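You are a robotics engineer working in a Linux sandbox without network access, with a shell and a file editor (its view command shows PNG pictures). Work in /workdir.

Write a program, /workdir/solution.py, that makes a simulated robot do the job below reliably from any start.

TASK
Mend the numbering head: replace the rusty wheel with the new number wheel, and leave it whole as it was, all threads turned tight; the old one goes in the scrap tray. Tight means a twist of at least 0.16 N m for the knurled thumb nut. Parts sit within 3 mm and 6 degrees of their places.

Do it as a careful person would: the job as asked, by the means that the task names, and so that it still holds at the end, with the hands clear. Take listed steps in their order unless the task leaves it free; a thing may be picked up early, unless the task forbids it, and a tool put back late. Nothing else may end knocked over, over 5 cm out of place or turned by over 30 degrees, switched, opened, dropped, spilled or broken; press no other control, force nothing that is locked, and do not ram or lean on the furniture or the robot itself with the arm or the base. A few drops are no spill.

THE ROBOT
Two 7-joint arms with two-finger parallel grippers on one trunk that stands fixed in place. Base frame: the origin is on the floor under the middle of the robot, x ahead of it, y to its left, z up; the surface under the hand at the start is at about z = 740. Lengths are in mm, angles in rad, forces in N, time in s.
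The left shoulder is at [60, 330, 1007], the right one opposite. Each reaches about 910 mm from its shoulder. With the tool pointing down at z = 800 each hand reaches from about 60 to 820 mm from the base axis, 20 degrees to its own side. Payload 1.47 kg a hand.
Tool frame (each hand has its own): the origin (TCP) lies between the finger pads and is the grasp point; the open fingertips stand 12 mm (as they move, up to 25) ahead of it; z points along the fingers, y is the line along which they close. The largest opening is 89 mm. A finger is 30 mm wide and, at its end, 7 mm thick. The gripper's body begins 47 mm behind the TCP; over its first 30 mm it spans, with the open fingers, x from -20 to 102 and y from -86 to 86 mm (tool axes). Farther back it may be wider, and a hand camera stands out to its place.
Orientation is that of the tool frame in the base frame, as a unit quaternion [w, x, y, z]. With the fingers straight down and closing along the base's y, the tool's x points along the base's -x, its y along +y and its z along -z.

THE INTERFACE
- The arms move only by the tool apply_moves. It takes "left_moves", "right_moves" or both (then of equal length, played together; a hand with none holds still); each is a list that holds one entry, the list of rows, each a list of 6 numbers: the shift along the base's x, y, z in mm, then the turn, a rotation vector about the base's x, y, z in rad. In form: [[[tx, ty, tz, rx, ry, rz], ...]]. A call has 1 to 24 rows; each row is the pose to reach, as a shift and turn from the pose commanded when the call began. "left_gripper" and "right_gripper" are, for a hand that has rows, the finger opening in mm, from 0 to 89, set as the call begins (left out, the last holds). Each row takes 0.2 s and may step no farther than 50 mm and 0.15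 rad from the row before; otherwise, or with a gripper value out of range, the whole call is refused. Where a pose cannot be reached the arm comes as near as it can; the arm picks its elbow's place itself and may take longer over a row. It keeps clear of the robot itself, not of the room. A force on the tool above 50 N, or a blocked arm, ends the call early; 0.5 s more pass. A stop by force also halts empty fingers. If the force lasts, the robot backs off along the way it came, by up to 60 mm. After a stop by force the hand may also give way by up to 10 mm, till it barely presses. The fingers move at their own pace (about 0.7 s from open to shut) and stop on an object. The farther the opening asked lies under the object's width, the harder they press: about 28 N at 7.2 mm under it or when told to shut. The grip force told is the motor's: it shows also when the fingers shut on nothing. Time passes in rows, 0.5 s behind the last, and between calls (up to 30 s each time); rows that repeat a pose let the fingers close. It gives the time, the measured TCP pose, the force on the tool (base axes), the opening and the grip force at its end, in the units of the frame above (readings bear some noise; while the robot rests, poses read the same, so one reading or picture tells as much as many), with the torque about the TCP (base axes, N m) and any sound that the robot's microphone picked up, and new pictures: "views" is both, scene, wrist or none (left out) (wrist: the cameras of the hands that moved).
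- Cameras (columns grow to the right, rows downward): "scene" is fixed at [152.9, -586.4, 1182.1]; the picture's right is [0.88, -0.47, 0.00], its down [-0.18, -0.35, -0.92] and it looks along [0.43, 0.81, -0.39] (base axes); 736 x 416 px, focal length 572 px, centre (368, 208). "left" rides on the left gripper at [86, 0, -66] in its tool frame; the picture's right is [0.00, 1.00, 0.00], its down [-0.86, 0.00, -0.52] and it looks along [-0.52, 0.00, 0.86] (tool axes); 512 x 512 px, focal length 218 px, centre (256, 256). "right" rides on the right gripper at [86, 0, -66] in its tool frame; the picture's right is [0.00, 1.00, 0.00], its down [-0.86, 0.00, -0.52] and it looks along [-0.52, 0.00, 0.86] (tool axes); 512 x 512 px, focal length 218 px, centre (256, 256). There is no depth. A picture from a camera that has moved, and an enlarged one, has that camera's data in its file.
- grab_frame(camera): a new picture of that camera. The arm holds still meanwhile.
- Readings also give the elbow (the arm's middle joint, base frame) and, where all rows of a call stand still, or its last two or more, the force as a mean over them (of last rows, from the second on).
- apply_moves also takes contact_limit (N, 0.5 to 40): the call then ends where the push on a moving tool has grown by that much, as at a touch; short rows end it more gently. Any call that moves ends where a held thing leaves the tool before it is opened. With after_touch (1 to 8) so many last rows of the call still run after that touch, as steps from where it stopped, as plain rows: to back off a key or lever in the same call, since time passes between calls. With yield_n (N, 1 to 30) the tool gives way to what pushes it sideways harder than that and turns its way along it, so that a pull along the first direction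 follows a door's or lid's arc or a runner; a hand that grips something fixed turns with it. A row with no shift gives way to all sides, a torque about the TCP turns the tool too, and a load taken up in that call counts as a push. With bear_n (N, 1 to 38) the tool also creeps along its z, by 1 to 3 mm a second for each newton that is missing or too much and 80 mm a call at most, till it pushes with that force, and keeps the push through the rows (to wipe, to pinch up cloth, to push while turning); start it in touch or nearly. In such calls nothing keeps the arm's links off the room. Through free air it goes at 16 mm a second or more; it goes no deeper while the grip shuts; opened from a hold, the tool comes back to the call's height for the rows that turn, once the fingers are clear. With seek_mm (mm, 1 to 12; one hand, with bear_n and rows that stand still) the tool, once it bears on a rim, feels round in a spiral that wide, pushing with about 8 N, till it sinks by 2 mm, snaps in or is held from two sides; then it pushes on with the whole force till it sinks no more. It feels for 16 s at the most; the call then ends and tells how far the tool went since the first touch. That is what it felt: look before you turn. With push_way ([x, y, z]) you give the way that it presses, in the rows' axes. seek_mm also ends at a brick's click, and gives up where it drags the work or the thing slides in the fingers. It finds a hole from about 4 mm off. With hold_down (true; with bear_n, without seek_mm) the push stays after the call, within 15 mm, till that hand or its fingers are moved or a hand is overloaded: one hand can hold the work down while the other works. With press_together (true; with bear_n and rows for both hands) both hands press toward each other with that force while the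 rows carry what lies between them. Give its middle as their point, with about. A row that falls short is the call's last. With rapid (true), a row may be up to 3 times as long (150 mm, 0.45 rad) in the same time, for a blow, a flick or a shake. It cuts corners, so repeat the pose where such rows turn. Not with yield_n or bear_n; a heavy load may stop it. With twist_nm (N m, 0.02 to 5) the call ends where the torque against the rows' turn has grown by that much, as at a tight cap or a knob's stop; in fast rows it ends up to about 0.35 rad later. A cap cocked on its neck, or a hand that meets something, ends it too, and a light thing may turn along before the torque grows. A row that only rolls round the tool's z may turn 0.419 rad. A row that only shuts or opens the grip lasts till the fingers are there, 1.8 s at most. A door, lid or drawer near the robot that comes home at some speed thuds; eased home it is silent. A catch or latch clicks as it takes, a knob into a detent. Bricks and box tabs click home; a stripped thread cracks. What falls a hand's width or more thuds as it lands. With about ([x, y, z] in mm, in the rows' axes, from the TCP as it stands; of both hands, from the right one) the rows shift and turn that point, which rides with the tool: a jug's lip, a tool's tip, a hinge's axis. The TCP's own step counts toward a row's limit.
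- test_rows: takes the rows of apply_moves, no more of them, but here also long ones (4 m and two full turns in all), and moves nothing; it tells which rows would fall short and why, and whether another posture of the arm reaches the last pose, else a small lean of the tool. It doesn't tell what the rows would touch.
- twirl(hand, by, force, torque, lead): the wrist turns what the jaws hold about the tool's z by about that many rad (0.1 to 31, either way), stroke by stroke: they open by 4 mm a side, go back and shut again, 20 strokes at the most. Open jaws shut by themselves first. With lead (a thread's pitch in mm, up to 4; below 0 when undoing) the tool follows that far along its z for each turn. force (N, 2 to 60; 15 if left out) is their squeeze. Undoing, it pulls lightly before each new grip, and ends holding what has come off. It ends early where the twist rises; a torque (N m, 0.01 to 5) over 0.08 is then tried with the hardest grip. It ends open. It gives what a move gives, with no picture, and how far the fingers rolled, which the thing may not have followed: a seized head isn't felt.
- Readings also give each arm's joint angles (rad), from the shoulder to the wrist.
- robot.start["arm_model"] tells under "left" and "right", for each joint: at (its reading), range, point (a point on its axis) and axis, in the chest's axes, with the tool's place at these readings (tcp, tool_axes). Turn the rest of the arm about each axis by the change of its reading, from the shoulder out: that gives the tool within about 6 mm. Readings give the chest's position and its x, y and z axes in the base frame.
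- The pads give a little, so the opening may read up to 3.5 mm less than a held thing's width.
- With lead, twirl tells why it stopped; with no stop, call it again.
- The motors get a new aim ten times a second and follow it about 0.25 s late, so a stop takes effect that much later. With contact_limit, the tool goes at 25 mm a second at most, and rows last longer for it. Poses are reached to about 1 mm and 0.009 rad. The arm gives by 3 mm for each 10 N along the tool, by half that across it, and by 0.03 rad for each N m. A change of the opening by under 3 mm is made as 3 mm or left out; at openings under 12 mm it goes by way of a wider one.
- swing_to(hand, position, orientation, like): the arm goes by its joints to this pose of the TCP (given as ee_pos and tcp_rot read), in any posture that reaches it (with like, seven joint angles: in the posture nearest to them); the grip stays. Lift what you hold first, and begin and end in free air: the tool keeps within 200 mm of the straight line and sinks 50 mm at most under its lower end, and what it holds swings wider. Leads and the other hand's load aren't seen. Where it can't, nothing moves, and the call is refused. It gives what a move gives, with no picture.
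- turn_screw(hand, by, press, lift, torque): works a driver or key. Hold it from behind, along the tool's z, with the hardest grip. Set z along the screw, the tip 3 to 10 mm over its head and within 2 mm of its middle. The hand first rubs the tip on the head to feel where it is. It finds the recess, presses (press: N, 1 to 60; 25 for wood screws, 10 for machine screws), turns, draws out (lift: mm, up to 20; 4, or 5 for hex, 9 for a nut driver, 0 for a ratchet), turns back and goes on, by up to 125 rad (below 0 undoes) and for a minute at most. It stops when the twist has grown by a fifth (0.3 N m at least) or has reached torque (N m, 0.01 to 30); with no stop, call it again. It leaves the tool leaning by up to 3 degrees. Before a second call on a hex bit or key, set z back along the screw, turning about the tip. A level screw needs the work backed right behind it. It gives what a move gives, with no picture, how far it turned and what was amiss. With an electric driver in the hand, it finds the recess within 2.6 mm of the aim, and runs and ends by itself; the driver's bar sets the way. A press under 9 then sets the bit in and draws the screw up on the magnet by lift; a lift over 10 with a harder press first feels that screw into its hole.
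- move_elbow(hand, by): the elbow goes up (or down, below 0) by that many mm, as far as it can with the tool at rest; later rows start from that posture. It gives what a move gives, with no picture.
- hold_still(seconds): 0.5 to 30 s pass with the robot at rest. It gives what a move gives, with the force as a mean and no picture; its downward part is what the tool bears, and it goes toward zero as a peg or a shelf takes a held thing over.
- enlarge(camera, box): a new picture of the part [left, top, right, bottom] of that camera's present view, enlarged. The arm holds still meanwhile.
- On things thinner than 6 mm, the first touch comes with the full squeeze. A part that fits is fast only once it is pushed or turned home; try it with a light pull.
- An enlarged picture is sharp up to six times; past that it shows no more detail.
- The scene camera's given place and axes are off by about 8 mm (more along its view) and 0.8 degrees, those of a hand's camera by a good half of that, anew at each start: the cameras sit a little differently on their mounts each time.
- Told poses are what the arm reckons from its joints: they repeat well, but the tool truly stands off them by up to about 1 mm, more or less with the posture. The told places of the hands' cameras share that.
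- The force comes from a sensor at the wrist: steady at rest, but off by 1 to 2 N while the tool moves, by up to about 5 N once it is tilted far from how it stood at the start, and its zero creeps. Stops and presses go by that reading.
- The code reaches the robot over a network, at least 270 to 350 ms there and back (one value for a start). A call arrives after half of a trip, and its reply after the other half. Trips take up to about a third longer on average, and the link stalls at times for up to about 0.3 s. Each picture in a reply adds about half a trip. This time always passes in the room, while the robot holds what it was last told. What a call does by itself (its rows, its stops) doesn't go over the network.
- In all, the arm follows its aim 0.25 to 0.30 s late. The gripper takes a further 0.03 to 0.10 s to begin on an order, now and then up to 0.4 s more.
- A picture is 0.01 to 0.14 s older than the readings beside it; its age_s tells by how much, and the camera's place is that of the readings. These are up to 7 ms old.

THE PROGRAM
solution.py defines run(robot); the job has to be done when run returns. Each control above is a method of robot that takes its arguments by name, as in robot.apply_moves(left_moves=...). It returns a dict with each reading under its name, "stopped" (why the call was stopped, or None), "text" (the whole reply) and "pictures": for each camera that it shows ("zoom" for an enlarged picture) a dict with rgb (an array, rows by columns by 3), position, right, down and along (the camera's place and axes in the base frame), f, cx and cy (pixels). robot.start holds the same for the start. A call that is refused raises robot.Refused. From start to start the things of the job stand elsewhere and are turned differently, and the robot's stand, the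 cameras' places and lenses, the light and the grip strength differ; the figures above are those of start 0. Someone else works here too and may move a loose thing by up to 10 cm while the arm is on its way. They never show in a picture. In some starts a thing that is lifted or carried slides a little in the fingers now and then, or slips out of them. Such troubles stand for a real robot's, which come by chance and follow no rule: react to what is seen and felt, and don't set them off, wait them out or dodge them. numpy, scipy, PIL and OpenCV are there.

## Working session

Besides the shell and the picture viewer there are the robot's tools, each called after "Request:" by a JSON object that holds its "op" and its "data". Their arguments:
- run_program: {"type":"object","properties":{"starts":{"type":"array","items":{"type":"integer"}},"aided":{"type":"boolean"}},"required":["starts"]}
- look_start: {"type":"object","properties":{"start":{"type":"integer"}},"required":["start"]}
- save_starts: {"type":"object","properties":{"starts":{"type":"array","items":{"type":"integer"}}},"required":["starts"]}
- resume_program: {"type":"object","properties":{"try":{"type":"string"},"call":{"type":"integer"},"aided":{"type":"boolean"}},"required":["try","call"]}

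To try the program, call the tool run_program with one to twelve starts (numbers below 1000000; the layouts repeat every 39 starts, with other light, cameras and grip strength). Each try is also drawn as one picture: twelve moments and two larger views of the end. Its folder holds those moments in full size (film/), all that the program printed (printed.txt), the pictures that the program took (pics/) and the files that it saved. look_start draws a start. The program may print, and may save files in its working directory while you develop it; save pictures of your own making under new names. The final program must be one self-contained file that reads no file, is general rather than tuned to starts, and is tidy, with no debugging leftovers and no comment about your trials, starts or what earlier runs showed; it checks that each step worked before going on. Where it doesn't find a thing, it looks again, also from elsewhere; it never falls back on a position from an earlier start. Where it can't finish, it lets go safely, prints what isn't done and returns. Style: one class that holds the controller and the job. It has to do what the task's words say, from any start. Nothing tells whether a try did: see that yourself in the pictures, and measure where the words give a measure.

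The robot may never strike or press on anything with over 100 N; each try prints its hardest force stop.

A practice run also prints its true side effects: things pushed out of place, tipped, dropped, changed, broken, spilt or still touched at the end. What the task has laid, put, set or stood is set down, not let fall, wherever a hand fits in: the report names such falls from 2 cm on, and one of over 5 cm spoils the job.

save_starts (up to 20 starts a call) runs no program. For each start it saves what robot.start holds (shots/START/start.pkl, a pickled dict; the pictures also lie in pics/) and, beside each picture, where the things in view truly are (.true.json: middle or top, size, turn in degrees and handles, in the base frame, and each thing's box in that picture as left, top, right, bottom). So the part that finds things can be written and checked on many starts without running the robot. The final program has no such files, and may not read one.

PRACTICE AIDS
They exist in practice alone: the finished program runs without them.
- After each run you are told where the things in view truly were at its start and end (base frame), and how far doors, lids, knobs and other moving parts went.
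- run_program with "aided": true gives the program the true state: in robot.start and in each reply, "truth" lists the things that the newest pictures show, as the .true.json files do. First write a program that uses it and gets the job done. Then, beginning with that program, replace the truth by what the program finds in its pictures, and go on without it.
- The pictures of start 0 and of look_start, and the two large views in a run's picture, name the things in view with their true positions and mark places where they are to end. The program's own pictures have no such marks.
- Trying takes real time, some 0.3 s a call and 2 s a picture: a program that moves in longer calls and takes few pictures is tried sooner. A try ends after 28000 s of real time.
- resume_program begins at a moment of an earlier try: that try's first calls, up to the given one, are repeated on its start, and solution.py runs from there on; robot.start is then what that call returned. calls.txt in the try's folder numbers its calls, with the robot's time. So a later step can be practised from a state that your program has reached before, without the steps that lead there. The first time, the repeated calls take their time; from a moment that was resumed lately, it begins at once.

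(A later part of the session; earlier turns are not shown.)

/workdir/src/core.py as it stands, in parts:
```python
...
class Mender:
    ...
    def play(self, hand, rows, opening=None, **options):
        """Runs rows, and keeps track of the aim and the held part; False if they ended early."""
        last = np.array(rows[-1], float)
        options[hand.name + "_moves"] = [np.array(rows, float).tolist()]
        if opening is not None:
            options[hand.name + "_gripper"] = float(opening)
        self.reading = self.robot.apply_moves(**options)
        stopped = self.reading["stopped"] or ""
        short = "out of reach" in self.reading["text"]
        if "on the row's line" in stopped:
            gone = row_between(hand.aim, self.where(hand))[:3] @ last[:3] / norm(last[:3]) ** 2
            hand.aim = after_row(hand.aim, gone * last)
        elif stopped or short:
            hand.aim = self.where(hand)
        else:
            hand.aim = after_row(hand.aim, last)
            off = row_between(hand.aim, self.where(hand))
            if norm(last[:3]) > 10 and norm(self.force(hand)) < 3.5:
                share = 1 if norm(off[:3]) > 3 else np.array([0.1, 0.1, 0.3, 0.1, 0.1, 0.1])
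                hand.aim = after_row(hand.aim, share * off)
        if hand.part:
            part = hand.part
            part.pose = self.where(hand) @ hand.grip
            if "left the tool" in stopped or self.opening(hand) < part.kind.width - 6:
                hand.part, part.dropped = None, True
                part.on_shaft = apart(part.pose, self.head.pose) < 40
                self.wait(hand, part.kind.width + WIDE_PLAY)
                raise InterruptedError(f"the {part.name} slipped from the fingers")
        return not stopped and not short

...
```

```bash
cd /workdir && ls runs | tail -30; ls runs/027_start195004 2>/dev/null; cat tools/sheet.py; cat src/dev.py; cat src/exp2.py
```

```text
024_start4
025_start1
025_start13
025_start18
025_start3
025_start4
026_start1001
026_start1002
026_start1003
026_start1004
026_start1005
026_start1006
026_start1007
026_start1008
026_start1009
026_start1010
026_start1011
026_start1012
027_start195000
027_start195001
027_start195002
027_start195003
027_start195004
027_start195005
027_start195006
027_start195007
027_start195008
027_start195009
027_start195010
027_start195011
calls.txt
film
film.png
pics
printed.txt
solution.py
"""sheet.py out run from to [size]: contact sheet of a try's enlarged pictures between two times"""
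import sys,glob,cv2,numpy as np
out,run,a,b=sys.argv[1:5]; S=int(sys.argv[5]) if len(sys.argv)>5 else 120
T={int(l.split()[0]):float(l.split()[1]) for l in open(f'/workdir/runs/{run}/calls.txt')}
ims=[]
for f in sorted(glob.glob(f'/workdir/runs/{run}/pics/*.png')):
    n=int(f.split('/')[-1].split('_')[0])
    if float(a)<=T.get(n,0)<=float(b):
        im=cv2.resize(cv2.imread(f),(S,S),interpolation=cv2.INTER_AREA); cv2.putText(im,f'{n} {T.get(n,0):.0f}s',(2,12),0,0.42,(0,255,255),1); ims.append(im)
C=1320//S
ims+=[np.zeros((S,S,3),np.uint8)]*(-len(ims)%C)
cv2.imwrite(f'/workdir/view/{out}.png',np.vstack([np.hstack(ims[i:i+C]) for i in range(0,len(ims),C)]))


# ================= dev hooks =================
import time as _time, pickle as _pickle, os as _os, sys as _sys, traceback as _tb
_T0=_time.time(); _D=Record(log=None,n=0,me=None,Q=[],calls=0,faces=[],views=[],events=[])
np.set_printoptions(suppress=True,linewidth=250,precision=1)
def _sh(T):
    if T is None: return 'None'
    t=np.degrees(tilt_of(T)); return '[%.1f %.1f %.1f y%.1f t%.1f,%.1f]'%(*T[:3,3],math.degrees(yaw_of(T)),t[0],t[1])
def _log(*a): print(*a,file=_D.log)
def _stack():
    return '>'.join(f.name for f in _tb.extract_stack() if hasattr(Mender,f.name) and f.name not in('run','mend','bring','play','go','look','travel','take'))
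_agree0,_best0,_read0=agreement,best_fit,read_wheel
for _k in ('WHEEL','RUSTY','NUT'): globals()[_k+'2'],globals()[_k+'1']=globals()[_k].fallen
def agreement(*a):
    r=_agree0(*a); _D.Q.append(r); return r
def best_fit(view,kind,guesses,slack,enough=.6):
    _D.Q=[]; r=_best0(view,kind,guesses,slack,enough); name=[k for k,v in globals().items() if v is kind][0]
    _log(f'    FIT p{view.n} {name} q{max(_D.Q):.2f} n{len(_D.Q)} {_sh(r)}'); _D.views[view.n]['fits'].append((name,guesses,slack,r,max(_D.Q))); return r
def read_wheel(view,wheel):
    r=_read0(view,wheel); _log('    READ',None if r is None else round(yaw_of(inv(wheel)@r)/DIGIT_ANGLE),_sh(r)); _D.views[view.n]['read']=(wheel,r); return r
class _Spy:
    def __init__(s,r): s.r=r; s.start=r.start; s.Refused=r.Refused; s.last=None
    def __getattr__(s,k):
        def f(**kw):
            _D.calls+=1; s.last=getattr(s.r,k)(**kw); return s.last
        return f
class Dev(Mender):
    def play(s,hand,rows,opening=None,**o):
        try: return super().play(hand,rows,opening,**o)
        except InterruptedError as e: _log('  !!',e); raise
        finally:
            r=s.reading; n=hand.name; st=r['stopped'] or ''
            ex=[l[:110] for l in r['text'].split('\n') if not l.startswith(('clock','left_','right_','chest','left j','right j','stopped','truth'))]
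            if 'views' in o: ex=[t['yaw'] for t in r.get('truth',[]) if 'nut' in t['name']]
            st='CONTACT' if "row's line" in st else st[8:120]
            _log(f"{_D.calls} {r['clock']:.0f}s {n[0]} {_stack()} {_sh(s.where(hand))} aim{row_between(s.where(hand),hand.aim)[:3]} F{s.force(hand)} M{s.twist(hand)} o{s.opening(hand)} j{r[n+'_joint angles'][2]:.1f},{r[n+'_joint angles'][3]:.1f},{r[n+'_joint angles'][6]:.2f}",st,*ex)
    def look(s,hand,point=None,radius=None):
        v=super().look(hand,point,radius); v.n=len(_D.views); tr=s.robot.last.get('truth')
        cv2.imwrite(f'v{v.n:03d}.jpg',v.rgb[...,::-1].astype(np.uint8),[cv2.IMWRITE_JPEG_QUALITY,96,cv2.IMWRITE_JPEG_SAMPLING_FACTOR,cv2.IMWRITE_JPEG_SAMPLING_FACTOR_444])
        _D.views.append(dict(jpg=open(f'v{v.n:03d}.jpg','rb').read(),camera=v.camera,tint=v.tint,f=v.f,centre=v.centre,truth=tr,fits=[],stack=_stack(),hand=s.where(hand))); _os.remove(f'v{v.n:03d}.jpg')
        near=[(t['name'][:9],t['centre'],t['yaw'],t['tilt']) for t in tr or [] if point is not None and 'centre' in t and 'head' not in _stack() and norm(np.array(t['centre'])-point)<14]
        _log(f'{_D.calls}   LOOK p{v.n} {hand.name[0]} {_stack()}',*near); return v
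    def find(s,part,wanted):
        _log('== FIND',part.name,'real %.0f'%(_time.time()-_T0)); s.dump(); return s.wrap('find',part,wanted)
    def take_off(s,*a): return s.wrap('take_off',*a)
    def pick_up(s,*a): return s.wrap('pick_up',*a)
    def best_pose(s,part,c,**k):
        r=super().best_pose(part,c,**k); _log('    BEST',r[0].name[0],_sh(r[1]),'%.1f'%r[2]); return r
    def event(s,e):
        if not getattr(e,'told',0): _log('== SETBACK',e); _D.events.append(f"{s.reading['clock']:.0f}s {e}")
        if isinstance(e,Exception): e.told=1
    def wrap(s,name,*a):
        try: r=getattr(super(),name)(*a); _log('==',name,getattr(r,'name',r)); return r
        except InterruptedError as e: s.event(e); raise
    def swing(s,h,g): r=super().swing(h,g); _log('== SWING',r,h.name,s.reading['clock'],s.reading[h.name+'_joint angles'],s.reading['stopped']); return r
    def park(s,*a): return s.wrap('park',*a)
    def stand_up(s,h): s.event(f'UP{h.part.shape.quarters}'); return s.wrap('stand_up',h)
    def scrap(s,*a): return s.wrap('scrap',*a)
    def mount(s,*a): return s.wrap('mount',*a)
    def reconcile(s,shots):
        r=super().reconcile(shots); _log('== CAL',r,len(shots),s.worker.name,[_sh(h.fix) for h in s.hands],_sh(s.head.pose)); return r
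    def feel_height(s): super().feel_height(); _log('== TABLE %.2f'%s.table)
    def dump(s): _pickle.dump(dict(views=_D.views,bare=s.bare),open('views.pkl','wb'))
def run(robot):
    _D.log=open('log.txt','w',buffering=1); m=Dev(_Spy(robot))
    try: m.run()
    except BaseException: _log(_tb.format_exc()); raise
    finally:
        m.dump(); _log('real %.0f'%(_time.time()-_T0))
        if _D.events: print('; '.join(e.replace('the ','').replace(' from fingers','').replace('hand met something on its way to','MET').replace('is no longer where it was seen','GONE')[:34] for e in _D.events)[:260])

class Exp(Dev):
    """drops held parts at random"""
    def __init__(s,r):
        super().__init__(r); s.rng=np.random.default_rng(int(abs(r.start['left_ee_pos'][0]*1000+r.start['pictures']['left']['rgb'].sum()))); s.drops=0; s.per={}
    def cross(s,hand,goal,opening=None):
        part=hand.part
        if part and s.drops<5 and s.per.get(part.name,0)<2 and 'withdraw' not in _stack() and 'stand_up' not in _stack() and s.rng.random()<0.45:
            s.drops+=1; s.per[part.name]=s.per.get(part.name,0)+1; s.rise(hand)
            a,b=hand.aim,s.within_reach(hand,at_height(goal,hand.aim[2,3])); u=s.rng.random(); t=s.rng.uniform(-.6,.6,2)
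            da,db=apart(a,s.head.pose),apart(b,s.head.pose)
            if min(da,db)<30 and s.rng.random()<0.6:
                u=s.rng.uniform(3,50)/max(apart(a,b),50); u=u if da<db else 1-u; t*=0.15
            at=pose(a[:3,3]+u*(b[:3,3]-a[:3,3]),yaw_of(a))
            if apart(at,s.head.pose)<170: t*=0.4
            s.go(hand,at); s.go(hand,pose(at[:3,3],yaw_of(a),(*t,0)))
            hand.part=None; part.dropped=True; s.wait(hand,part.kind.width+15); part.on_shaft=apart(part.pose,s.head.pose)<40; s.go(hand,at)
            tr=s.robot.grab_frame(camera='scene').get('truth',[])
            _log('== DROP',part.name,'%.0f'%apart(at,s.head.pose),[(t['name'][:5],t['centre'],t['tilt']) for t in tr if 'centre' in t and t['name'][:3]==part.name.replace('thumb','knurl')[:3] and (t['centre'][2]<775 or t['tilt']>3 or norm(t['centre'][:2]-s.head.pose[:2,3])>17)])
            raise InterruptedError('D-'+part.name[:3])
        return super().cross(hand,goal,opening)
Dev=Exp
```

```bash
cd /workdir && cat runs/027_start195004/printed.txt; wc -l runs/027_start195004/calls.txt; head -5 runs/027_start195004/calls.txt; ls runs/027_start195004/film runs/027_start195004/pics | head -40; ls runs/027_start195004/pics | wc -l
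```

```text
Stopped: the end plate is hemmed in. Not done: put the head together and tighten the nut.
481 runs/027_start195004/calls.txt
1 1.9 s swing_to
2 4.2 s swing_to
3 4.5 s grab_frame
4 5.2 s grab_frame
5 5.8 s grab_frame
runs/027_start195004/film:
00_0s.png
01_39s.png
02_78s.png
03_128s.png
04_183s.png
05_257s.png
06_366s.png
07_509s.png
08_674s.png
09_834s.png
10_975s.png
11_1109s.png

runs/027_start195004/pics:
000_left.json
000_left.png
000_right.json
000_right.png
000_scene.json
000_scene.png
003_left.json
003_left.png
004_right.json
004_right.png
006_left.json
006_left.png
007_zoom.json
007_zoom.png
008_left.json
008_left.png
009_zoom.json
009_zoom.png
010_left.json
010_left.png
011_zoom.json
011_zoom.png
016_zoom.json
016_zoom.png
020_zoom.json
358
```

View /workdir/runs/027_start195004/film.png

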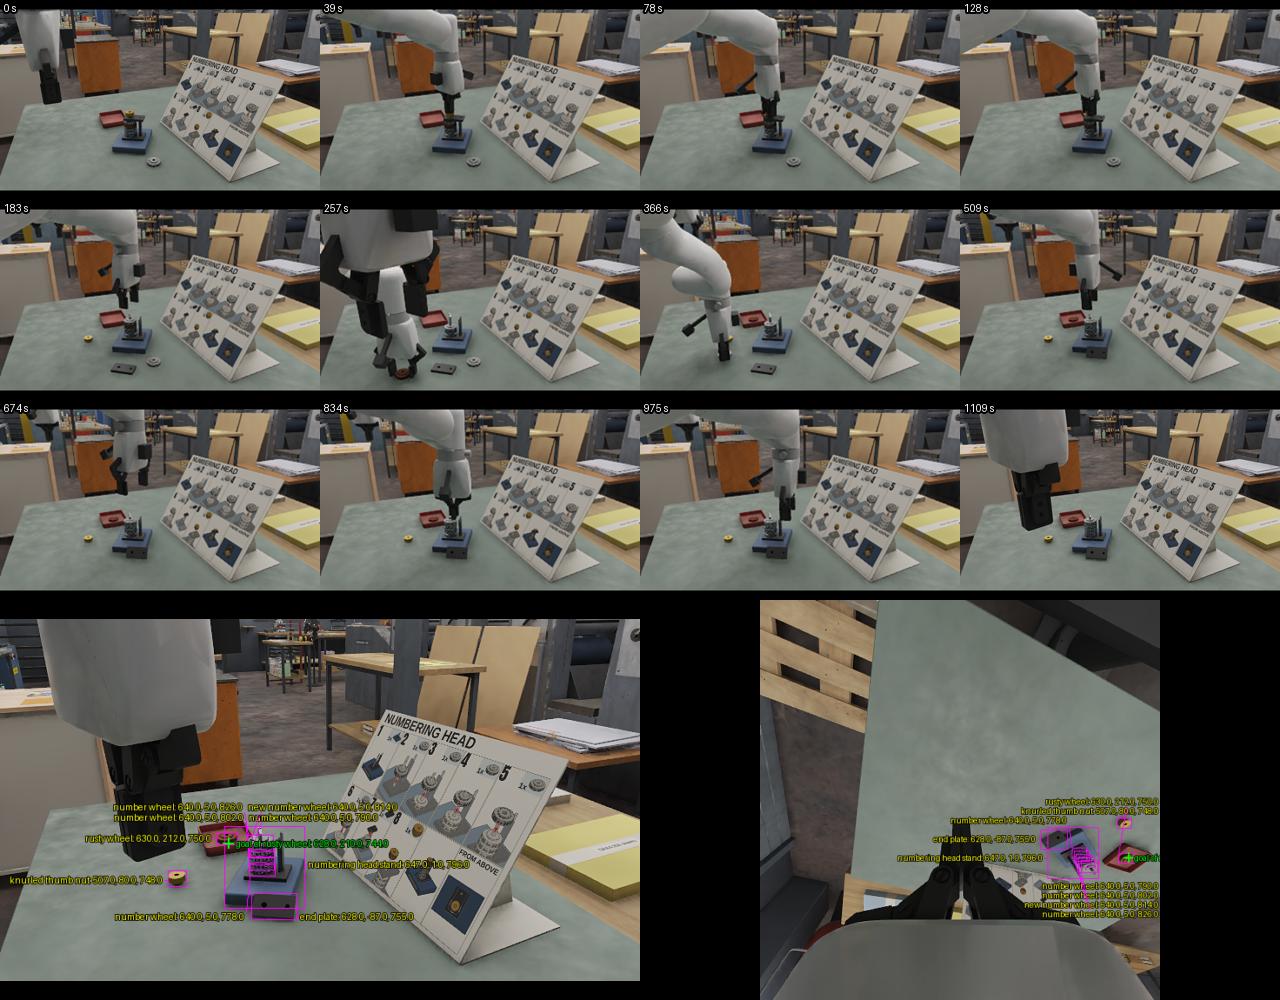

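```bash
cd /workdir && python3 tools/sheet.py a1 027_start195004 430 1109 110; cat src/see.py
```

```text
"""Mends the numbering head: swaps its rusty wheel for the new one and tightens the nut.

Poses are 4 x 4 matrices in the base frame, with their z axis up.  The origin of the head and of
each part lies on the shaft's axis at the thing's foot; x points from the head's front, where the
wheels show 0, to its guide post.  The origin of a hand is its TCP; the fingers close along y and
the camera rides on the -x side.  Lengths are in mm and angles in rad.
"""
import math
from itertools import product
from types import SimpleNamespace as Record

import cv2
import numpy as np
from numpy.linalg import inv, norm
from scipy.spatial.transform import Rotation

# Heights in the head, above the table.
BASE_TOP = 25.0
STACK_FOOT = 32.0
PLATE_FOOT = 92.0
NUT_FOOT = 100.5
SHAFT_TIP = 112.0
NUT_TOP = 117.5
WHEELS = 5
WHEEL_HEIGHT = 12.0
DIGIT_ANGLE = math.tau / 10
THREAD_LEAD = 1.25 / math.tau
TRAY_FLOOR = 4.0
UP = np.array([0.0, 0.0, 1.0])

# The digits 0 to 9 as they lie on a wheel's rim: 16 rows of 20 bits each.
GLYPHS = (
@GLYPHS@)


# ---------------------------------------------------------------- poses

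def pose(place=(0, 0, 0), yaw=0.0, tilt=(0, 0, 0)):
    """The pose that is turned by yaw, then tilted by a rotation vector, then put at place."""
    matrix = np.eye(4)
    matrix[:3, :3] = (Rotation.from_rotvec(tilt) * Rotation.from_rotvec([0, 0, yaw])).as_matrix()
    matrix[:3, 3] = place
    return matrix


def yaw_of(at):
    return math.atan2(at[1, 0] - at[0, 1], at[0, 0] + at[1, 1])


def tilt_of(at):
    return Rotation.from_matrix((at @ pose(yaw=-yaw_of(at)))[:3, :3]).as_rotvec()


def wrap(angle, period=math.tau):
    return (angle + period / 2) % period - period / 2


def carry(at, points):
    return np.asarray(points, float) @ at[:3, :3].T + at[:3, 3]


def raised(at, by):
    return pose((0, 0, by)) @ at


def at_height(at, z):
    return raised(at, z - at[2, 3])


def level(at, z):
    return pose((at[0, 3], at[1, 3], z), yaw_of(at))


def row_between(a, b):
    """The shift and the turn, in base axes, that lead from one pose to another."""
    return np.r_[b[:3, 3] - a[:3, 3], Rotation.from_matrix(b[:3, :3] @ a[:3, :3].T).as_rotvec()]


def after_row(at, row):
    return pose(at[:3, 3] + row[:3], tilt=row[3:]) @ pose(-at[:3, 3]) @ at


def apart(a, b):
    """The distance between two poses as seen from above."""
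    return norm(a[:2, 3] - b[:2, 3])


# ---------------------------------------------------------------- shapes
# An edge model lists, for an eye in the thing's own frame, points on the edges that it sees.
# A row holds the point, the edge's direction, and 1 where the edge is told by its blue alone.

def ring_edge(radius, z, count, x=0.0):
    angle = (np.arange(count) + 0.5) * math.tau / count
    cos, sin, zero = np.cos(angle), np.sin(angle), np.zeros(count)
    return np.c_[x + radius * cos, radius * sin, zero + z, -sin, cos, zero, zero]


def line_edge(a, b, count, blue=0):
    share = np.linspace(0.1, 0.9, count)[:, None]
    return np.c_[a + (b - a) * share, np.tile([*(b - a) / norm(b - a), blue], (count, 1))]


def block_edges(eye, box, foot, fillet, blue=0):
    """The edges of a rounded block; without a foot, only of the sides that face away."""
    front, back, half, top = np.add(box, [fillet, -fillet, -fillet, -fillet])
    corners = np.array([[front, -half, 0], [back, -half, 0], [back, half, 0], [front, half, 0]])
    edges = []
    for a, b in zip(corners, np.roll(corners, -1, axis=0)):
        outward = np.cross(b - a, UP) / norm(b - a)
        facing = (eye - a) @ outward > 0
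        if facing and foot is None:
            continue
        lift = UP * (foot + fillet if facing else top)
        bulge = np.cross(b - a, eye - a - lift)
        shifts = [lift + bulge * np.sign(bulge @ outward) * fillet / norm(bulge)]
        if facing:
            shifts.append(UP * top + (0.93 * UP + 0.37 * outward) * fillet)
        edges += [line_edge(a + shift, b + shift, 22, blue) for shift in shifts]
    return np.vstack(edges)


def rim_edge(z):
    corners = [carry(pose(yaw=k * DIGIT_ANGLE), [21.25, 0, z]) for k in range(11)]
    return np.vstack([line_edge(a, b, 8) for a, b in zip(corners, corners[1:])])


def in_sight(eye, edges, drums):
    """Those edges that no drum (x of its upright axis, radius, foot, top) hides."""
    edges = np.vstack(edges)
    rays = (eye - edges[:, :3]) / norm(eye - edges[:, :3], axis=1, keepdims=True)
    x, y, z = (edges[:, :3] + np.geomspace(0.5, 100, 50)[:, None, None] * rays).T
    hidden = [(np.hypot(x - axis, y) < radius) & (foot < z) & (z < top)
              for axis, radius, foot, top in drums]
    return edges[~np.any(hidden, axis=(0, 2))]


def wheel_edges(eye):
    return np.vstack([rim_edge(9), ring_edge(4.28, WHEEL_HEIGHT, 32)])


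def all_wheel_edges(eye):
    return in_sight(eye, [wheel_edges(eye), rim_edge(0), ring_edge(4.28, 0, 32)],
                    [(0, 20.1, 0, 9), (0, 12, 9, WHEEL_HEIGHT)])


def plate_edges(eye):
    return np.vstack([block_edges(eye, PLATE.box, 0, 0.55), ring_edge(4.65, 8, 24),
                      ring_edge(3.67, 8, 20, x=36.6)])


def nut_edges(eye):
    return np.vstack([ring_edge(14.25, 17, 83), ring_edge(4.29, 17, 40)])


def all_nut_edges(eye):
    side = np.cross(UP, eye) * 14.25 / norm(eye[:2])
    flanks = [line_edge(way * side + 6 * UP, way * side + 17 * UP, 8) for way in (1, -1)]
    rings = [ring_edge(14.25, 6, 83), ring_edge(9, 0, 30), ring_edge(4.29, 0, 40)]
    return in_sight(eye, [nut_edges(eye), *rings, *flanks], [(0, 14, 6, 17), (0, 8.8, 0, 6)])


def stand_edges(eye):
    """The base and the black foot on it, less what the stack and the post may hide."""
    return in_sight(eye, [block_edges(eye, STAND.box, None, 5.6, blue=1),
                          block_edges(eye, (-26, 47.7, 26, STACK_FOOT), 24.0, 1.2)],
                    [(0, 23, BASE_TOP, NUT_FOOT), (31, 10, BASE_TOP, NUT_FOOT)])


def head_edges(eye):
    return np.vstack([stand_edges(eye), nut_edges(eye) + [0, 0, NUT_FOOT, 0, 0, 0, 0]])


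def outside(box, points, is_round=False):
    """How far points lie outside a box's outline, seen from above; below 0 within it."""
    front, back, half, _ = box
    x, y = abs(points[..., 0] - (front + back) / 2), abs(points[..., 1])
    return np.hypot(x, y) - half if is_round else np.maximum(x - (back - front) / 2, y - half)


def leaning(corner, lean):
    """The pose of a hand that leans away from its camera, its fingers' low corner at a place."""
    return pose(corner, tilt=(0, lean, 0)) @ pose((-FINGER_WIDTH / 2 * np.sign(lean), 0, FINGERTIP))


def hand_points(opening):
    """Points on the underside of a hand: its fingers, its body, its camera and its wrist."""
    fingers = [(x, side * (opening / 2 + share * (7 + 0.48 * rise)), rise - 24)
               for x, side, share, rise in product(range(-15, 16, 5), (-1, 1), (0, 0.5, 1),
                                                   (0, 10, 22, 50))]
    body = [*product(range(-24, 25, 16), range(-80, 81, 20), [47]),
            *product(range(-102, -40, 20), range(-24, 25, 16), [50]),
            *product(range(-40, 61, 20), range(-45, 46, 30), [95])]
    return np.array(fingers + body, float)


def gap_to(at, shape, points):
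    """How near some points come to a thing, of a tray only to its walls; below 0 within it."""
    points = carry(inv(at), points)
    beside = outside(shape.box, points, shape.round)
    if shape is TRAY:
        beside = abs(beside + 2) - 3
    return np.maximum(beside, points[:, 2] - shape.box[3] + 2).min()


def ramp(value, low, high):
    return np.clip((value - low) / (high - low), 0, 1)


def table_top(red, blue):
    return np.hypot(red, blue) < 0.05


def steel(red, blue):
    return ramp(np.hypot(red - 0.1, blue - 0.055), 0.09, 0.04)


def rust(red, blue):
    return ramp(red, 0.25, 0.4) * ramp(blue, -0.07, -0.15)


def brass(red, blue):
    return ramp(-blue - red, 0.15, 0.35)


def blue_paint(red, blue):
    return ramp(blue - red, 0.12, 0.22)


def red_paint(red, blue):
    return ramp(red, 0.2, 0.32) * ramp(blue, -0.18, -0.1)


def make_kind(box, turns, edges, colour, is_round=False, width=None, grip_height=25.5):
    """A kind of thing: its box (front, back, half width, top), the turns that are tried for it,
    its edge model, and how well a tint (red and blue, against the table's) suits it."""
    return Record(box=box, turns=turns, edges=edges, colour=colour, round=is_round, width=width,
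                  grip_height=grip_height, quarters=0, fallen=[])


def make_fallen(kind, all_edges, quarters):
    """The shape of a round part that lies on its rim (one quarter turn) or on its top (two)."""
    radius, top = kind.box[2:]
    box = (-top / 2, top / 2, radius, 2 * radius - 1) if quarters == 1 else kind.box
    lie = pose(box[3] / 2 * UP, tilt=(0, quarters * math.pi / 2, 0)) @ pose(-top / 2 * UP)

    def edges(eye):
        own = all_edges(carry(inv(lie), eye))
        laid = np.c_[carry(lie, own[:, :3]), own[:, 3:6] @ lie[:3, :3].T, own[:, 6]]
        return laid[laid[:, 2] > 4]

    turns = np.arange(48) * math.tau / 48 if quarters == 1 else kind.turns
    shape = make_kind(box, turns, edges, kind.colour, quarters == 2, kind.width)
    shape.quarters = quarters
    return shape


WHEEL = make_kind((-21, 21, 21, WHEEL_HEIGHT), np.arange(3) * DIGIT_ANGLE / 3, wheel_edges, steel,
                  True, 40.4)
RUSTY = make_kind(WHEEL.box, WHEEL.turns, wheel_edges, rust, True, WHEEL.width)
PLATE = make_kind((-18, 48, 18, 8), (0, math.pi), plate_edges, steel, False, 36.0)
NUT = make_kind((-14.5, 14.5, 14.5, 17), (0,), nut_edges, brass, True, 28.4, 29.0)
STAND = make_kind((-47.5, 62.5, 70, BASE_TOP), np.arange(4) * math.pi / 2, stand_edges, blue_paint)
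HEAD = make_kind(STAND.box, STAND.turns, head_edges, blue_paint)
COLUMN = make_kind((-26, 48, 26, SHAFT_TIP), (0,), None, steel)
TRAY = make_kind((-50, 50, 60, 22), (0,), None, red_paint)
WHEEL.fallen, RUSTY.fallen, NUT.fallen = (
    [make_fallen(kind, edges, quarters) for quarters in (2, 1)]
    for kind, edges in ((WHEEL, all_wheel_edges), (RUSTY, all_wheel_edges), (NUT, all_nut_edges)))


# ---------------------------------------------------------------- seeing

def make_view(picture, camera, tint):
    """A picture with the pose of its camera (x right, y down, z ahead) and the table's tint."""
    rgb = picture["rgb"].astype(np.float32)
    return Record(rgb=rgb, smooth=cv2.GaussianBlur(rgb, (0, 0), 1.0), camera=camera, tint=tint,
                  f=picture["f"], centre=np.array([picture["cx"], picture["cy"]]) - 0.5)


def told_camera(picture):
    axes = np.c_[picture["right"], picture["down"], picture["along"]]
    return pose(picture["position"], tilt=Rotation.from_matrix(axes).as_rotvec())


def project(view, points):
    local = carry(inv(view.camera), points)
    return view.centre + view.f * local[..., :2] / np.maximum(local[..., 2:], 1)


def scale_at(view, point):
    """Pixels for each mm at a point."""
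    return view.f / norm(point - view.camera[:3, 3])


def sample(image, pixels):
    pixels = np.clip(pixels, -9, 9999).astype(np.float32)
    return cv2.remap(image, pixels[..., 0], pixels[..., 1], cv2.INTER_LINEAR)


def plane(centre, halves, cell):
    """A level grid of points; its rows run along x and its columns along y."""
    x, y = np.meshgrid(*[np.arange(-half, half, cell) for half in halves], indexing="ij")
    return np.dstack([x, y, 0 * x]) + centre


def tints(view, points, blur):
    """Red and blue against green, and the brightness, at some points; blur is in mm."""
    middle = points.reshape(-1, 3).mean(axis=0)
    soft = cv2.GaussianBlur(view.rgb, (0, 0), max(0.7, blur * scale_at(view, middle)))
    red, green, blue = np.moveaxis(sample(soft, project(view, points)) + 6, -1, 0)
    return np.log(red / green) - view.tint[0], np.log(blue / green) - view.tint[1], green - 6


def blobs(view, kind, centre, half):
    """Rough poses, best first, where a patch has a kind's colour and outline."""
    front, back, width, top = kind.box
    cell = max(width / 24, half / 220)
    middle = np.array([(front + back) / 2, 0, 0.6 * top])
    points = plane(centre + middle * UP, (half, half), cell)
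    red, blue, light = tints(view, points, cell / 2)
    evidence = (kind.colour(red, blue) * (light > 3)).astype(np.float32)
    gap, band = top / 4, width / 2
    size = math.ceil(math.hypot((back - front) / 2 + gap + band, width + gap + band) / cell)
    patch = plane(0, (size + 0.5, size + 0.5), 1) * cell + cell / 2
    yaws = [0.0] if kind.round else np.arange(36) * math.pi / 36
    scores = []
    for yaw in yaws:
        out = outside(kind.box, carry(pose(middle, -yaw), patch), kind.round)
        inside = ramp(out, cell, -cell)
        around = ramp(out, gap - cell, gap + cell) * (out < gap + band)
        scores.append(cv2.filter2D(evidence, -1, inside / inside.sum() - around / around.sum()))
    best, turn = np.max(scores, axis=0), np.argmax(scores, axis=0)
    found = []
    while len(found) < 30 and best.max() > 0.3:
        peak = np.unravel_index(best.argmax(), best.shape)
        found.append(pose(points[peak], yaws[turn[peak]]) @ pose(-middle))
        best[norm(points - points[peak], axis=2) < 1.8 * width] = 0
    return found


def trace(view, edges, at, shifts=0):
    """Where a thing's edges lie in the picture, and which way they run there."""
    pixels = project(view, carry(at, edges[:, :3]) + shifts)
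    along = project(view, carry(at, edges[:, :3] + 0.1 * edges[:, 3:6]) + shifts) - pixels
    return pixels, along / (norm(along, axis=-1, keepdims=True) + 1e-9)


def scan(view, kind, near, within):
    """Rough poses, best first, at which a thing's edges run along those in the picture."""
    soft = cv2.GaussianBlur(view.rgb, (0, 0), max(1.0, 0.45 * scale_at(view, near[:3, 3])))
    down, right = np.gradient(soft, axis=(0, 1))
    grain = np.dstack([(down ** 2 - right ** 2).sum(axis=2), -2 * (down * right).sum(axis=2)])
    strength = norm(grain, axis=2, keepdims=True)
    grain /= strength + 8 * np.median(strength) + 1e-3
    shifts = plane(0, (within, within), 1.5).reshape(-1, 1, 3)
    found = []
    for at in (near @ pose(yaw=turn) for turn in kind.turns):
        pixels, along = trace(view, kind.edges(carry(inv(at), view.camera[:3, 3])), at, shifts)
        cos, sin = np.moveaxis(along, -1, 0)
        course = np.dstack([cos ** 2 - sin ** 2, 2 * cos * sin])
        parallel = norm(course.mean(axis=1), axis=1) > 0.7
        score = (sample(grain, pixels) * course).mean(axis=(1, 2)) * ~parallel
        found.append((score.max(), pose(shifts[score.argmax(), 0]) @ at))
    return [at for _, at in sorted(found, key=lambda entry: -entry[0])]


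def match_edges(view, edges, at, reach):
    """For each model point: the picture's nearest clear edge, its normal, and if there is one."""
    pixels, along = trace(view, edges, at)
    normal = along[:, ::-1] * [1, -1]
    steps = np.arange(-reach - 2, reach + 3)
    across = pixels[:, None] + steps[:, None] * normal[:, None]
    profile = sum(sample(view.smooth, across + k * along[:, None]) for k in (-1.5, 0, 1.5)) / 3
    slope = (profile[:, 2:] - profile[:, :-2]) / 2
    slope = np.where(edges[:, 6:], abs(slope @ [-0.7, -1.0, 1.7]), norm(slope, axis=2))
    inner, steps = slope[:, 1:-1], steps[2:-2]
    peaks = (inner >= slope[:, 2:]) & (inner > slope[:, :-2])
    merit = peaks * np.sqrt(inner) * np.exp(-0.85 * (steps / reach) ** 2)
    row, k = np.arange(len(edges)), merit.argmax(axis=1)
    before, peak, after = slope[row, k], slope[row, k + 1], slope[row, k + 2]
    fine = np.clip((before - after) / np.minimum(2 * (before - 2 * peak + after), -1e-6), -0.5, 0.5)
    shown = (across.min(axis=(1, 2)) > 2) & (across.max(axis=(1, 2)) < len(view.rgb) - 3)
    clear = (merit[row, k] > 0) & (peak > max(2.5, 2.2 * np.percentile(slope, 20)))
    return pixels + (steps[k] + fine)[:, None] * normal, normal, shown & clear, shown


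def fit(view, kind, guess, slack):
    """Draws a guess onto the picture's edges.

    slack tells how far the guess may be off: sideways, in height, in tilt and in yaw.
    """
    prior = np.diag(np.array(slack, float)[[0, 0, 1, 2, 2, 3]] ** -2)
    change, at = np.zeros(6), guess
    edges = kind.edges(carry(inv(at), view.camera[:3, 3]))
    for reach in (16, 12, 9, 7, 5, 4, 3, 3):
        target, normal, good, _ = match_edges(view, edges, at, reach)
        points = edges[:, :3]
        nudges = [0, *np.eye(3), *(np.cross(axis, points) for axis in np.eye(3))]
        moved = project(view, carry(at, [points + 1e-4 * nudge for nudge in nudges]))
        miss, *others = ((moved - target) * normal).sum(axis=2)[:, good] * 3 / reach
        slopes = (np.array(others) - miss) / 1e-4
        step = np.zeros(6)
        for _ in range(6):
            weighted = slopes / (1 + (miss + step @ slopes) ** 2) ** 2
            step = -np.linalg.solve(weighted @ slopes.T + prior, weighted @ miss + prior @ change)
        change += step
        at = guess @ pose(change[:3], tilt=change[3:])
        if reach == 7:
            edges = kind.edges(carry(inv(at), view.camera[:3, 3]))
    return at


def agreement(view, kind, at):
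    """The share of a thing's edges that the picture shows; parallel lines alone don't count."""
    edges = kind.edges(carry(inv(at), view.camera[:3, 3]))
    target, normal, good, shown = match_edges(view, edges, at, 6)
    miss = norm(project(view, carry(at, edges[:, :3])) - target, axis=1)
    agree = good & (miss < max(1.0, 0.3 * scale_at(view, at[:3, 3])))
    if np.linalg.eigvalsh(normal[agree].T @ normal[agree])[0] < 0.14 * agree.sum():
        return 0.0
    return agree.sum() / max(shown.sum(), 0.75 * len(edges))


def best_fit(view, kind, guesses, slack, enough=0.6):
    """The best fit from some guesses and from beside them, or None where the thing isn't there."""
    best, quality = None, enough
    shifts = np.diag([slack[0], slack[0], slack[1]]) * 0.8
    for shift in (np.zeros(3), *shifts, *-shifts):
        for guess in guesses:
            at = fit(view, kind, guess @ pose(shift), slack)
            share = agreement(view, kind, at)
            if share > quality:
                best, quality = at, share
        if quality > 0.93:
            break
    return best


def recognise(view, kind, near, within, slack, enough=0.6):
    """The exact pose of a thing that stands at most that far from a pose, or None."""
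    if kind.quarters == 1:
        return best_fit(view, kind, scan(view, kind, near, within)[:6], ON_TABLE, enough)
    rough = [at for at in blobs(view, kind, near[:3, 3], within + kind.box[1] + 25)
             if apart(at, near) < within]
    if kind is TRAY:
        return rough[0] if rough else None
    places, tilts = [near, *rough], [(0, 0, 0)]
    if slack is ASKEW:
        places = rough[:1] or [near]
        tilts = np.vstack([ring_edge(tilt, 0, 8)[:, :3] for tilt in (0.35, 0.75)])
    middle = pose(((kind.box[0] + kind.box[1]) / 2, 0, kind.box[3] / 2))
    guesses = [at @ middle @ pose(yaw=turn, tilt=tilt) @ inv(middle)
               for at, turn, tilt in product(places, kind.turns, tilts)]
    return best_fit(view, kind, guesses, slack, enough)


def identify(view, kind, near, within, slack, enough=0.6):
    """The shape that a thing shows, upright or fallen over, and its pose; None if it isn't seen."""
    shown, best = kind, recognise(view, kind, near, within, slack, enough)
    for shape in kind.fallen[:1] if slack is ASKEW else kind.fallen:
        least = 0.58 if shape.quarters == 1 else 0.68
        to_beat = least if best is None else agreement(view, shown, best)
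        found = recognise(view, shape, near, within, slack, to_beat) if to_beat < 0.88 else None
        if found is not None:
            shown, best = shape, found
    return shown, best


def may_be_drawing(view, kind, at):
    """Whether a match is a poor one with no table round it, as on a leaflet."""
    red, blue, _ = tints(view, carry(at, ring_edge(kind.box[2] + 25, 0, 48)[None, :, :3]), 2)
    return table_top(red, blue).mean() < 0.1 and agreement(view, kind, at) < 0.85


def digit_face(view, wheel, k):
    """The darkness over the place of a wheel's digit k, at the size of a glyph."""
    angle, z = np.meshgrid(np.linspace(-0.255, 0.255, 60) + k * DIGIT_ANGLE,
                           np.linspace(8.1, 0.9, 48))
    points = carry(wheel, np.dstack([-21.4 * np.cos(angle), -21.4 * np.sin(angle), z]))
    face = sample(view.rgb, project(view, points)).mean(axis=2)
    face = np.clip(face, *np.percentile(face, [10, 60]))
    return -cv2.resize(face, (20, 16), interpolation=cv2.INTER_AREA)


def pattern(image):
    values = np.ravel(image) - np.mean(image)
    return values / (norm(values) + 1e-6)


def read_wheel(view, wheel):
    """Turns a wheel's pose by whole digits till it tallies with those seen; None if unsure."""
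    glyphs = np.array([pattern(np.unpackbits(np.frombuffer(bytes.fromhex(glyph), np.uint8)))
                       for glyph in GLYPHS])
    eye = carry(inv(wheel), view.camera[:3, 3])
    facing = math.atan2(-eye[1], -eye[0]) / DIGIT_ANGLE
    places = math.floor(facing) + np.arange(-1, 3)
    votes = np.average([np.roll(glyphs @ pattern(digit_face(view, wheel, k)), -k) for k in places],
                       axis=0, weights=np.cos((places - facing) * DIGIT_ANGLE) ** 2)
    second, best = np.sort(votes)[-2:]
    if best < 0.55 or best - second < 0.06:
        return None
    return wheel @ pose(yaw=-votes.argmax() * DIGIT_ANGLE)
```

View /workdir/view/a1.png

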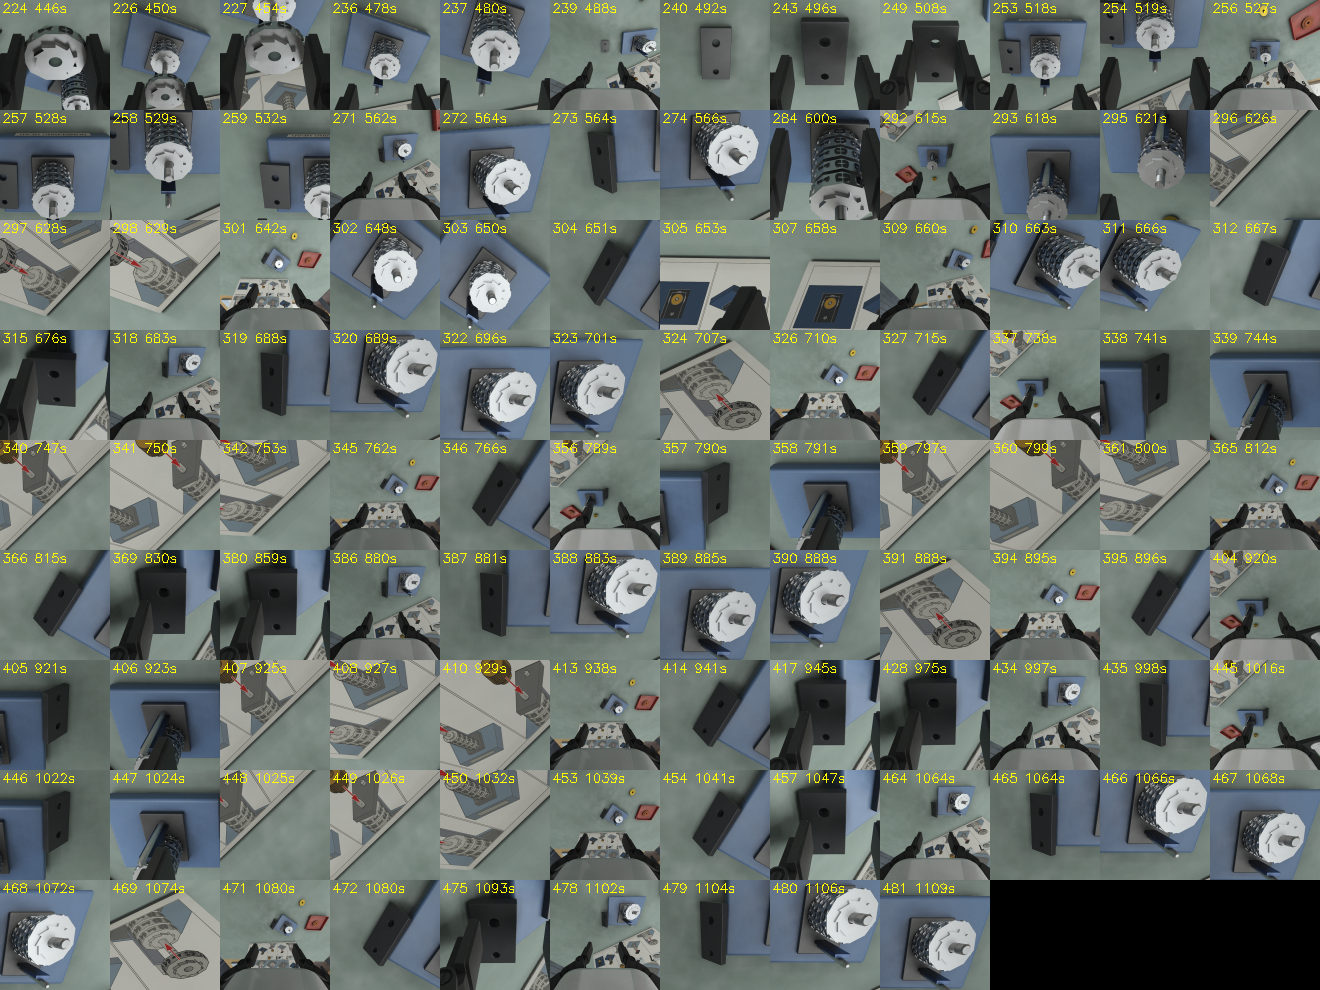

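```bash
cd /workdir
python3 tools/sheet.py a1 027_start195011 100 900 110; cat tools/ed.py tools/build.py tools/keep.sh tools/vw.py; ls data/r | tr '\n' ' '
```

```text
def sub(path, old, new, count=1):
    path='/workdir/src/'+path; s=open(path).read()
    assert s.count(old)>=1, ('missing', old[:70])
    assert count==0 or s.count(old)==count, ('ambiguous', s.count(old), old[:70])
    open(path,'w').write(s.replace(old,new))
def between(path, start, end, new):
    path='/workdir/src/'+path; s=open(path).read()
    assert s.count(start)==1, ('start', s.count(start), start)
    a=s.index(start); b=s.index(end,a+1)
    open(path,'w').write(s[:a]+new+s[b:])
"""build.py dev|final [extra]: writes solution.py (and src/core.py, the final text)"""
import sys,os
R='/workdir/'
g=open(R+'src/glyphs.txt').read().split() if os.path.exists(R+'src/glyphs.txt') else ['00'*24]*10
core=open(R+'src/see.py').read().replace('@GLYPHS@',''.join(f'    "{x}",\n' for x in g))
if os.path.exists(R+'src/job.py'):
    head,job=open(R+'src/job.py').read().split('#SPLIT\n')
    core=core.replace('\n# The digits 0 to 9',head+'\n# The digits 0 to 9')+job
open(R+'src/core.py','w').write(core)
if len(sys.argv)>1:
    open(R+'solution.py','w').write(core+''.join(open(R+f'src/{x}.py').read() for x in sys.argv[1:] if x!='final'))
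#!/bin/bash
# keep.sh 009 : copy logs and views of a try
for d in /workdir/runs/$1_start*; do s=${d##*start}; mkdir -p /workdir/data/r/$1_$s; cp $d/log.txt $d/views.pkl /workdir/data/r/$1_$s/ 2>/dev/null; done
"""helpers for views.pkl"""
import sys,pickle,cv2,numpy as np,os
sys.path[:0]=['/workdir/src','/workdir/tools']
from core import *
import core
for _k in ('WHEEL','RUSTY','NUT'):
    for _n,_s in zip('21',getattr(core,_k).fallen): setattr(core,_k+_n,_s)
from mont import mont
np.set_printoptions(suppress=True,linewidth=200,precision=2)
def sh(T):
    if T is None: return 'None'
    t=np.degrees(tilt_of(T)); return '[%.1f %.1f %.1f y%.1f t%.1f,%.1f]'%(*T[:3,3],math.degrees(yaw_of(T)),t[0],t[1])
def raw(run): return pickle.load(open(f'/workdir/data/r/{run}/views.pkl','rb'))
def mk(d):
    rgb=cv2.imdecode(np.frombuffer(d['jpg'],np.uint8),1)[...,::-1].astype(np.float32)
    return Record(rgb=rgb,smooth=cv2.GaussianBlur(rgb,(0,0),1.0),**{k:v for k,v in d.items() if k!='jpg'})
def views(run): return [mk(d) for d in raw(run)['views']]
def draw(v,items,gain=1.0):
    im=np.ascontiguousarray(np.clip(v.rgb*gain,0,255).astype(np.uint8))
    for kind,at,col in items:
        if at is None: continue
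        e=kind.edges(carry(inv(at),v.camera[:3,3]))
        for p in project(v,carry(at,e[:,:3])):
            if abs(p).max()<5000: cv2.circle(im,(int(round(p[0])),int(round(p[1]))),1,col,-1)
    return im
def show(v,gain=1.0):
    return draw(v,[(getattr(core,f[0]),f[3] if f[3] is not None else f[1][0],(0,255,0) if f[3] is not None else (255,0,0)) for f in sorted(v.fits,key=lambda f:-f[4])[:1]],gain)
if __name__=='__main__':
    ims=[]
    for a in sys.argv[2:]:
        run,ps=a.split(':'); R=raw(run)['views']
        for p in ps.split(','):
            im=show(mk(R[int(p)])); cv2.putText(im,f'{run}:{p}',(5,25),0,0.8,(255,255,0),2); ims.append(im)
    mont(ims,'/workdir/view/'+sys.argv[1]+'.png',min(len(ims),3 if len(ims)<7 else 4),440 if len(ims)<7 else 340)
009_11 009_28 009_3 012_0 012_10 012_16 012_17 012_19 012_20 012_23 012_30 012_32 012_37 012_4 012_7 015_1 015_10 015_12 015_2 015_28 015_30 015_32 015_34 015_4 015_5 015_8 015_9 018_0 018_11 018_8 019_0 019_1 019_11 019_2 019_3 019_4 019_7 019_9 020_0 020_1 020_13 020_2 020_3 020_4 020_7 020_9 022_14 022_15 022_18 022_21 022_22 022_24 022_25 022_26 022_27 022_29 022_31 022_33 023_1 023_13 023_3 023_35 023_36 023_38 023_4 023_7 024_1 024_13 024_18 024_3 024_4 025_1 025_13 025_18 025_3 025_4 
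```

View /workdir/view/a1.png

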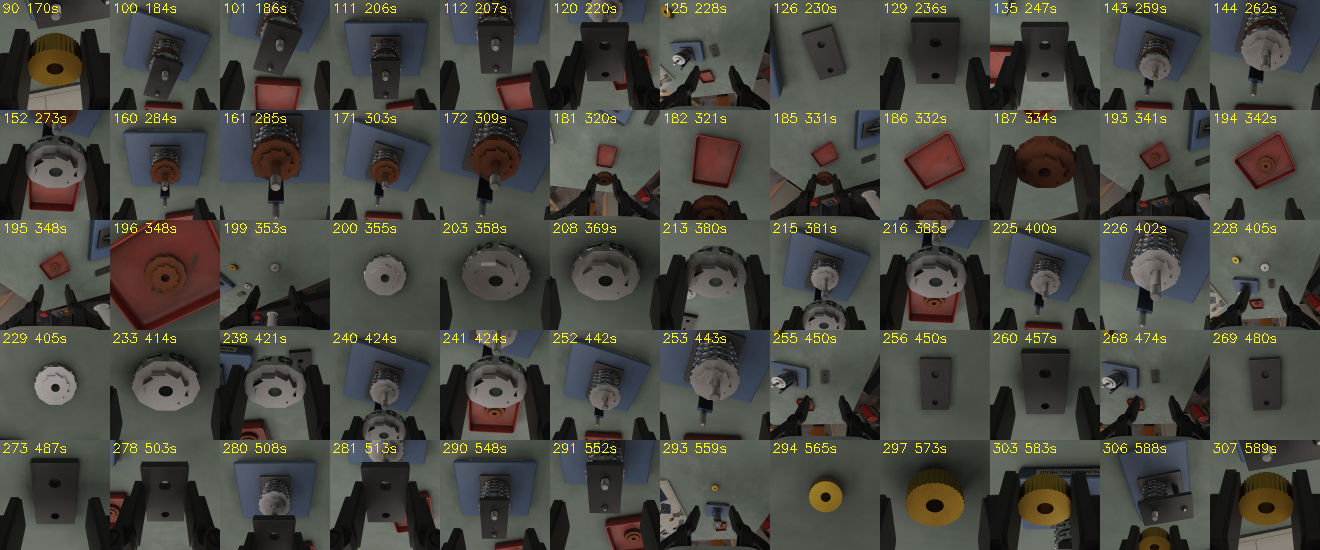

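```bash
cd /workdir && for d in data/r/*; do grep -A1 -H '!! the' $d/log.txt | grep -v '^--' | sed -e 's#data/r/##' -e 's#/log.txt##' | paste - - | awk '{$0=$0; print}' | cut -c1-175 | sed -e 's/slipped from the fingers//' -e 's/aim.*//' ; done
```

```text
012_10:  !! the new wheel 	012_10-160 277s r withdraw>park>park>set_down [408.4 79.1 798.1 y18.8 t0.2,-0.1] 
012_23:  !! the thumb nut 	012_23-225 408s r pick_up>rise [507.8 47.4 849.2 y-17.8 t-0.2,-0.1] 
012_30:  !! the new wheel 	012_30-166 303s l pick_up>rise [536.6 64.0 859.0 y166.3 t-0.3,0.2] 
012_30:  !! the new wheel 	012_30-182 329s l mount>mount>park>park>set_down>lower [600.4 99.9 776.5 y172.1 t-0.3,0.1] 
012_30:  !! the new wheel 	012_30-279 488s l pick_up>rise [600.8 99.9 860.2 y171.1 t-0.3,-0.3] 
015_10:  !! the thumb nut 	015_10-231 404s l pick_up>rise [448.5 -102.5 870.9 y18.1 t-0.1,-0.0] 
015_12:  !! the end plate 	015_12-94 166s r park>park>set_down [431.5 -186.7 830.7 y-76.9 t-0.2,-0.0] 
015_12:  !! the end plate 	015_12-107 193s r pick_up>rise [420.5 -213.1 905.8 y33.4 t0.2,0.1] 
015_30:  !! the new wheel 	015_30-149 275s l mount>mount>cross [602.5 229.3 905.1 y58.3 t-0.4,-0.1] 
015_30:  !! the thumb nut 	015_30-235 419s l pick_up>rise [476.0 174.6 905.6 y54.0 t0.1,-0.1] 
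015_5:  !! the number wheel 	015_5-102 193s r draw_off [633.5 -213.8 876.0 y-17.8 t0.1,0.3] 
015_5:  !! the rusty wheel 	015_5-154 282s l scrap>scrap>set_down>lower [668.6 237.3 789.7 y19.9 t0.1,0.0] 
015_5:  !! the end plate 	015_5-236 426s r pick_up>rise [644.3 -371.8 854.4 y-34.4 t-0.1,0.1] 
015_8:  !! the thumb nut 	015_8-218 410s r pick_up>rise [527.9 -15.5 857.2 y-18.2 t0.0,0.1] 
018_0:  !! the new wheel 	018_0-121 224s r stand_up>cross [576.1 -170.0 904.4 y-162.9 t0.1,-0.1] 
018_11:  !! the thumb nut 	018_11-76 161s l stand_up>cross [597.7 289.8 904.9 y-136.0 t-0.0,0.0] 
019_11:  !! the thumb nut 	019_11-89 180s l pick_up>rise [439.6 404.6 860.1 y87.7 t-0.2,0.0] 
019_11:  !! the thumb nut 	019_11-150 295s l pick_up>rise [657.8 239.2 853.3 y55.4 t-0.1,0.1] 
019_11:  !! the thumb nut 	019_11-162 314s l pick_up>rise [651.7 239.6 888.4 y51.6 t0.1,0.2] 
019_11:  !! the rusty wheel 	019_11-284 527s l draw_off [612.1 418.8 850.4 y108.2 t0.1,0.2] 
019_11:  !! the number wheel 	019_11-431 824s l pick_up>rise [492.2 309.0 905.7 y95.9 t0.0,0.0] 
019_2:  !! the end plate 	019_2-93 188s r park>park>set_down>cross>cross [545.1 -274.8 906.3 y-48.9 t-0.4,-0.6] 
019_2:  !! the rusty wheel 	019_2-153 289s r pick_up>rise [636.7 26.2 855.0 y-142.1 t-0.3,0.0] 
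020_0:  !! the thumb nut 	020_0-374 720s l mount>mount>cross>cross [456.7 -27.8 904.8 y126.4 t0.1,0.1] 
022_14:  !! the end plate 	022_14-84 166s r take_off>take_off>draw_off [652.5 -59.0 882.9 y-17.5 t0.0,0.2] 
022_14:  !! the new wheel 	022_14-155 288s r pick_up>pick_up>rise [653.6 -305.0 852.9 y-161.7 t0.1,0.1] 
022_14:  !! the end plate 	022_14-216 395s r mount>mount>cross [650.0 -58.8 906.5 y-17.1 t0.3,0.6] 
022_14:  !! the end plate 	022_14-255 480s r pick_up>pick_up>rise [506.8 8.8 888.2 y46.2 t0.3,0.2] 
022_14:  !! the thumb nut 	022_14-289 541s r pick_up>pick_up>rise [594.6 -198.9 904.9 y-17.9 t-0.1,0.0] 
022_24:  !! the number wheel 	022_24-105 199s l park>park>set_down>lower [504.9 212.1 776.6 y-54.7 t-0.2,0.4] 
022_31:  !! the thumb nut 	022_31-70 140s l park>park>set_down>cross [454.3 276.4 904.6 y-39.2 t0.5,0.8] 
022_31:  !! the number wheel 	022_31-145 275s l park>park>set_down>cross [479.8 286.1 905.0 y22.7 t-0.1,0.3] 
023_7:  !! the end plate 	023_7-114 211s l pick_up>pick_up>rise [603.5 103.4 871.6 y18.5 t0.1,-0.2] 
023_7:  !! the end plate 	023_7-126 230s l pick_up>pick_up>rise [598.7 101.3 894.6 y19.5 t0.0,-0.2] 
023_7:  !! the rusty wheel 	023_7-185 326s l take_off>take_off>draw_off [678.2 57.5 874.5 y39.0 t0.2,0.1] 
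023_7:  !! the new wheel 	023_7-276 492s l pick_up>pick_up>rise [575.8 -148.0 885.0 y-111.8 t-0.0,0.0] 
```

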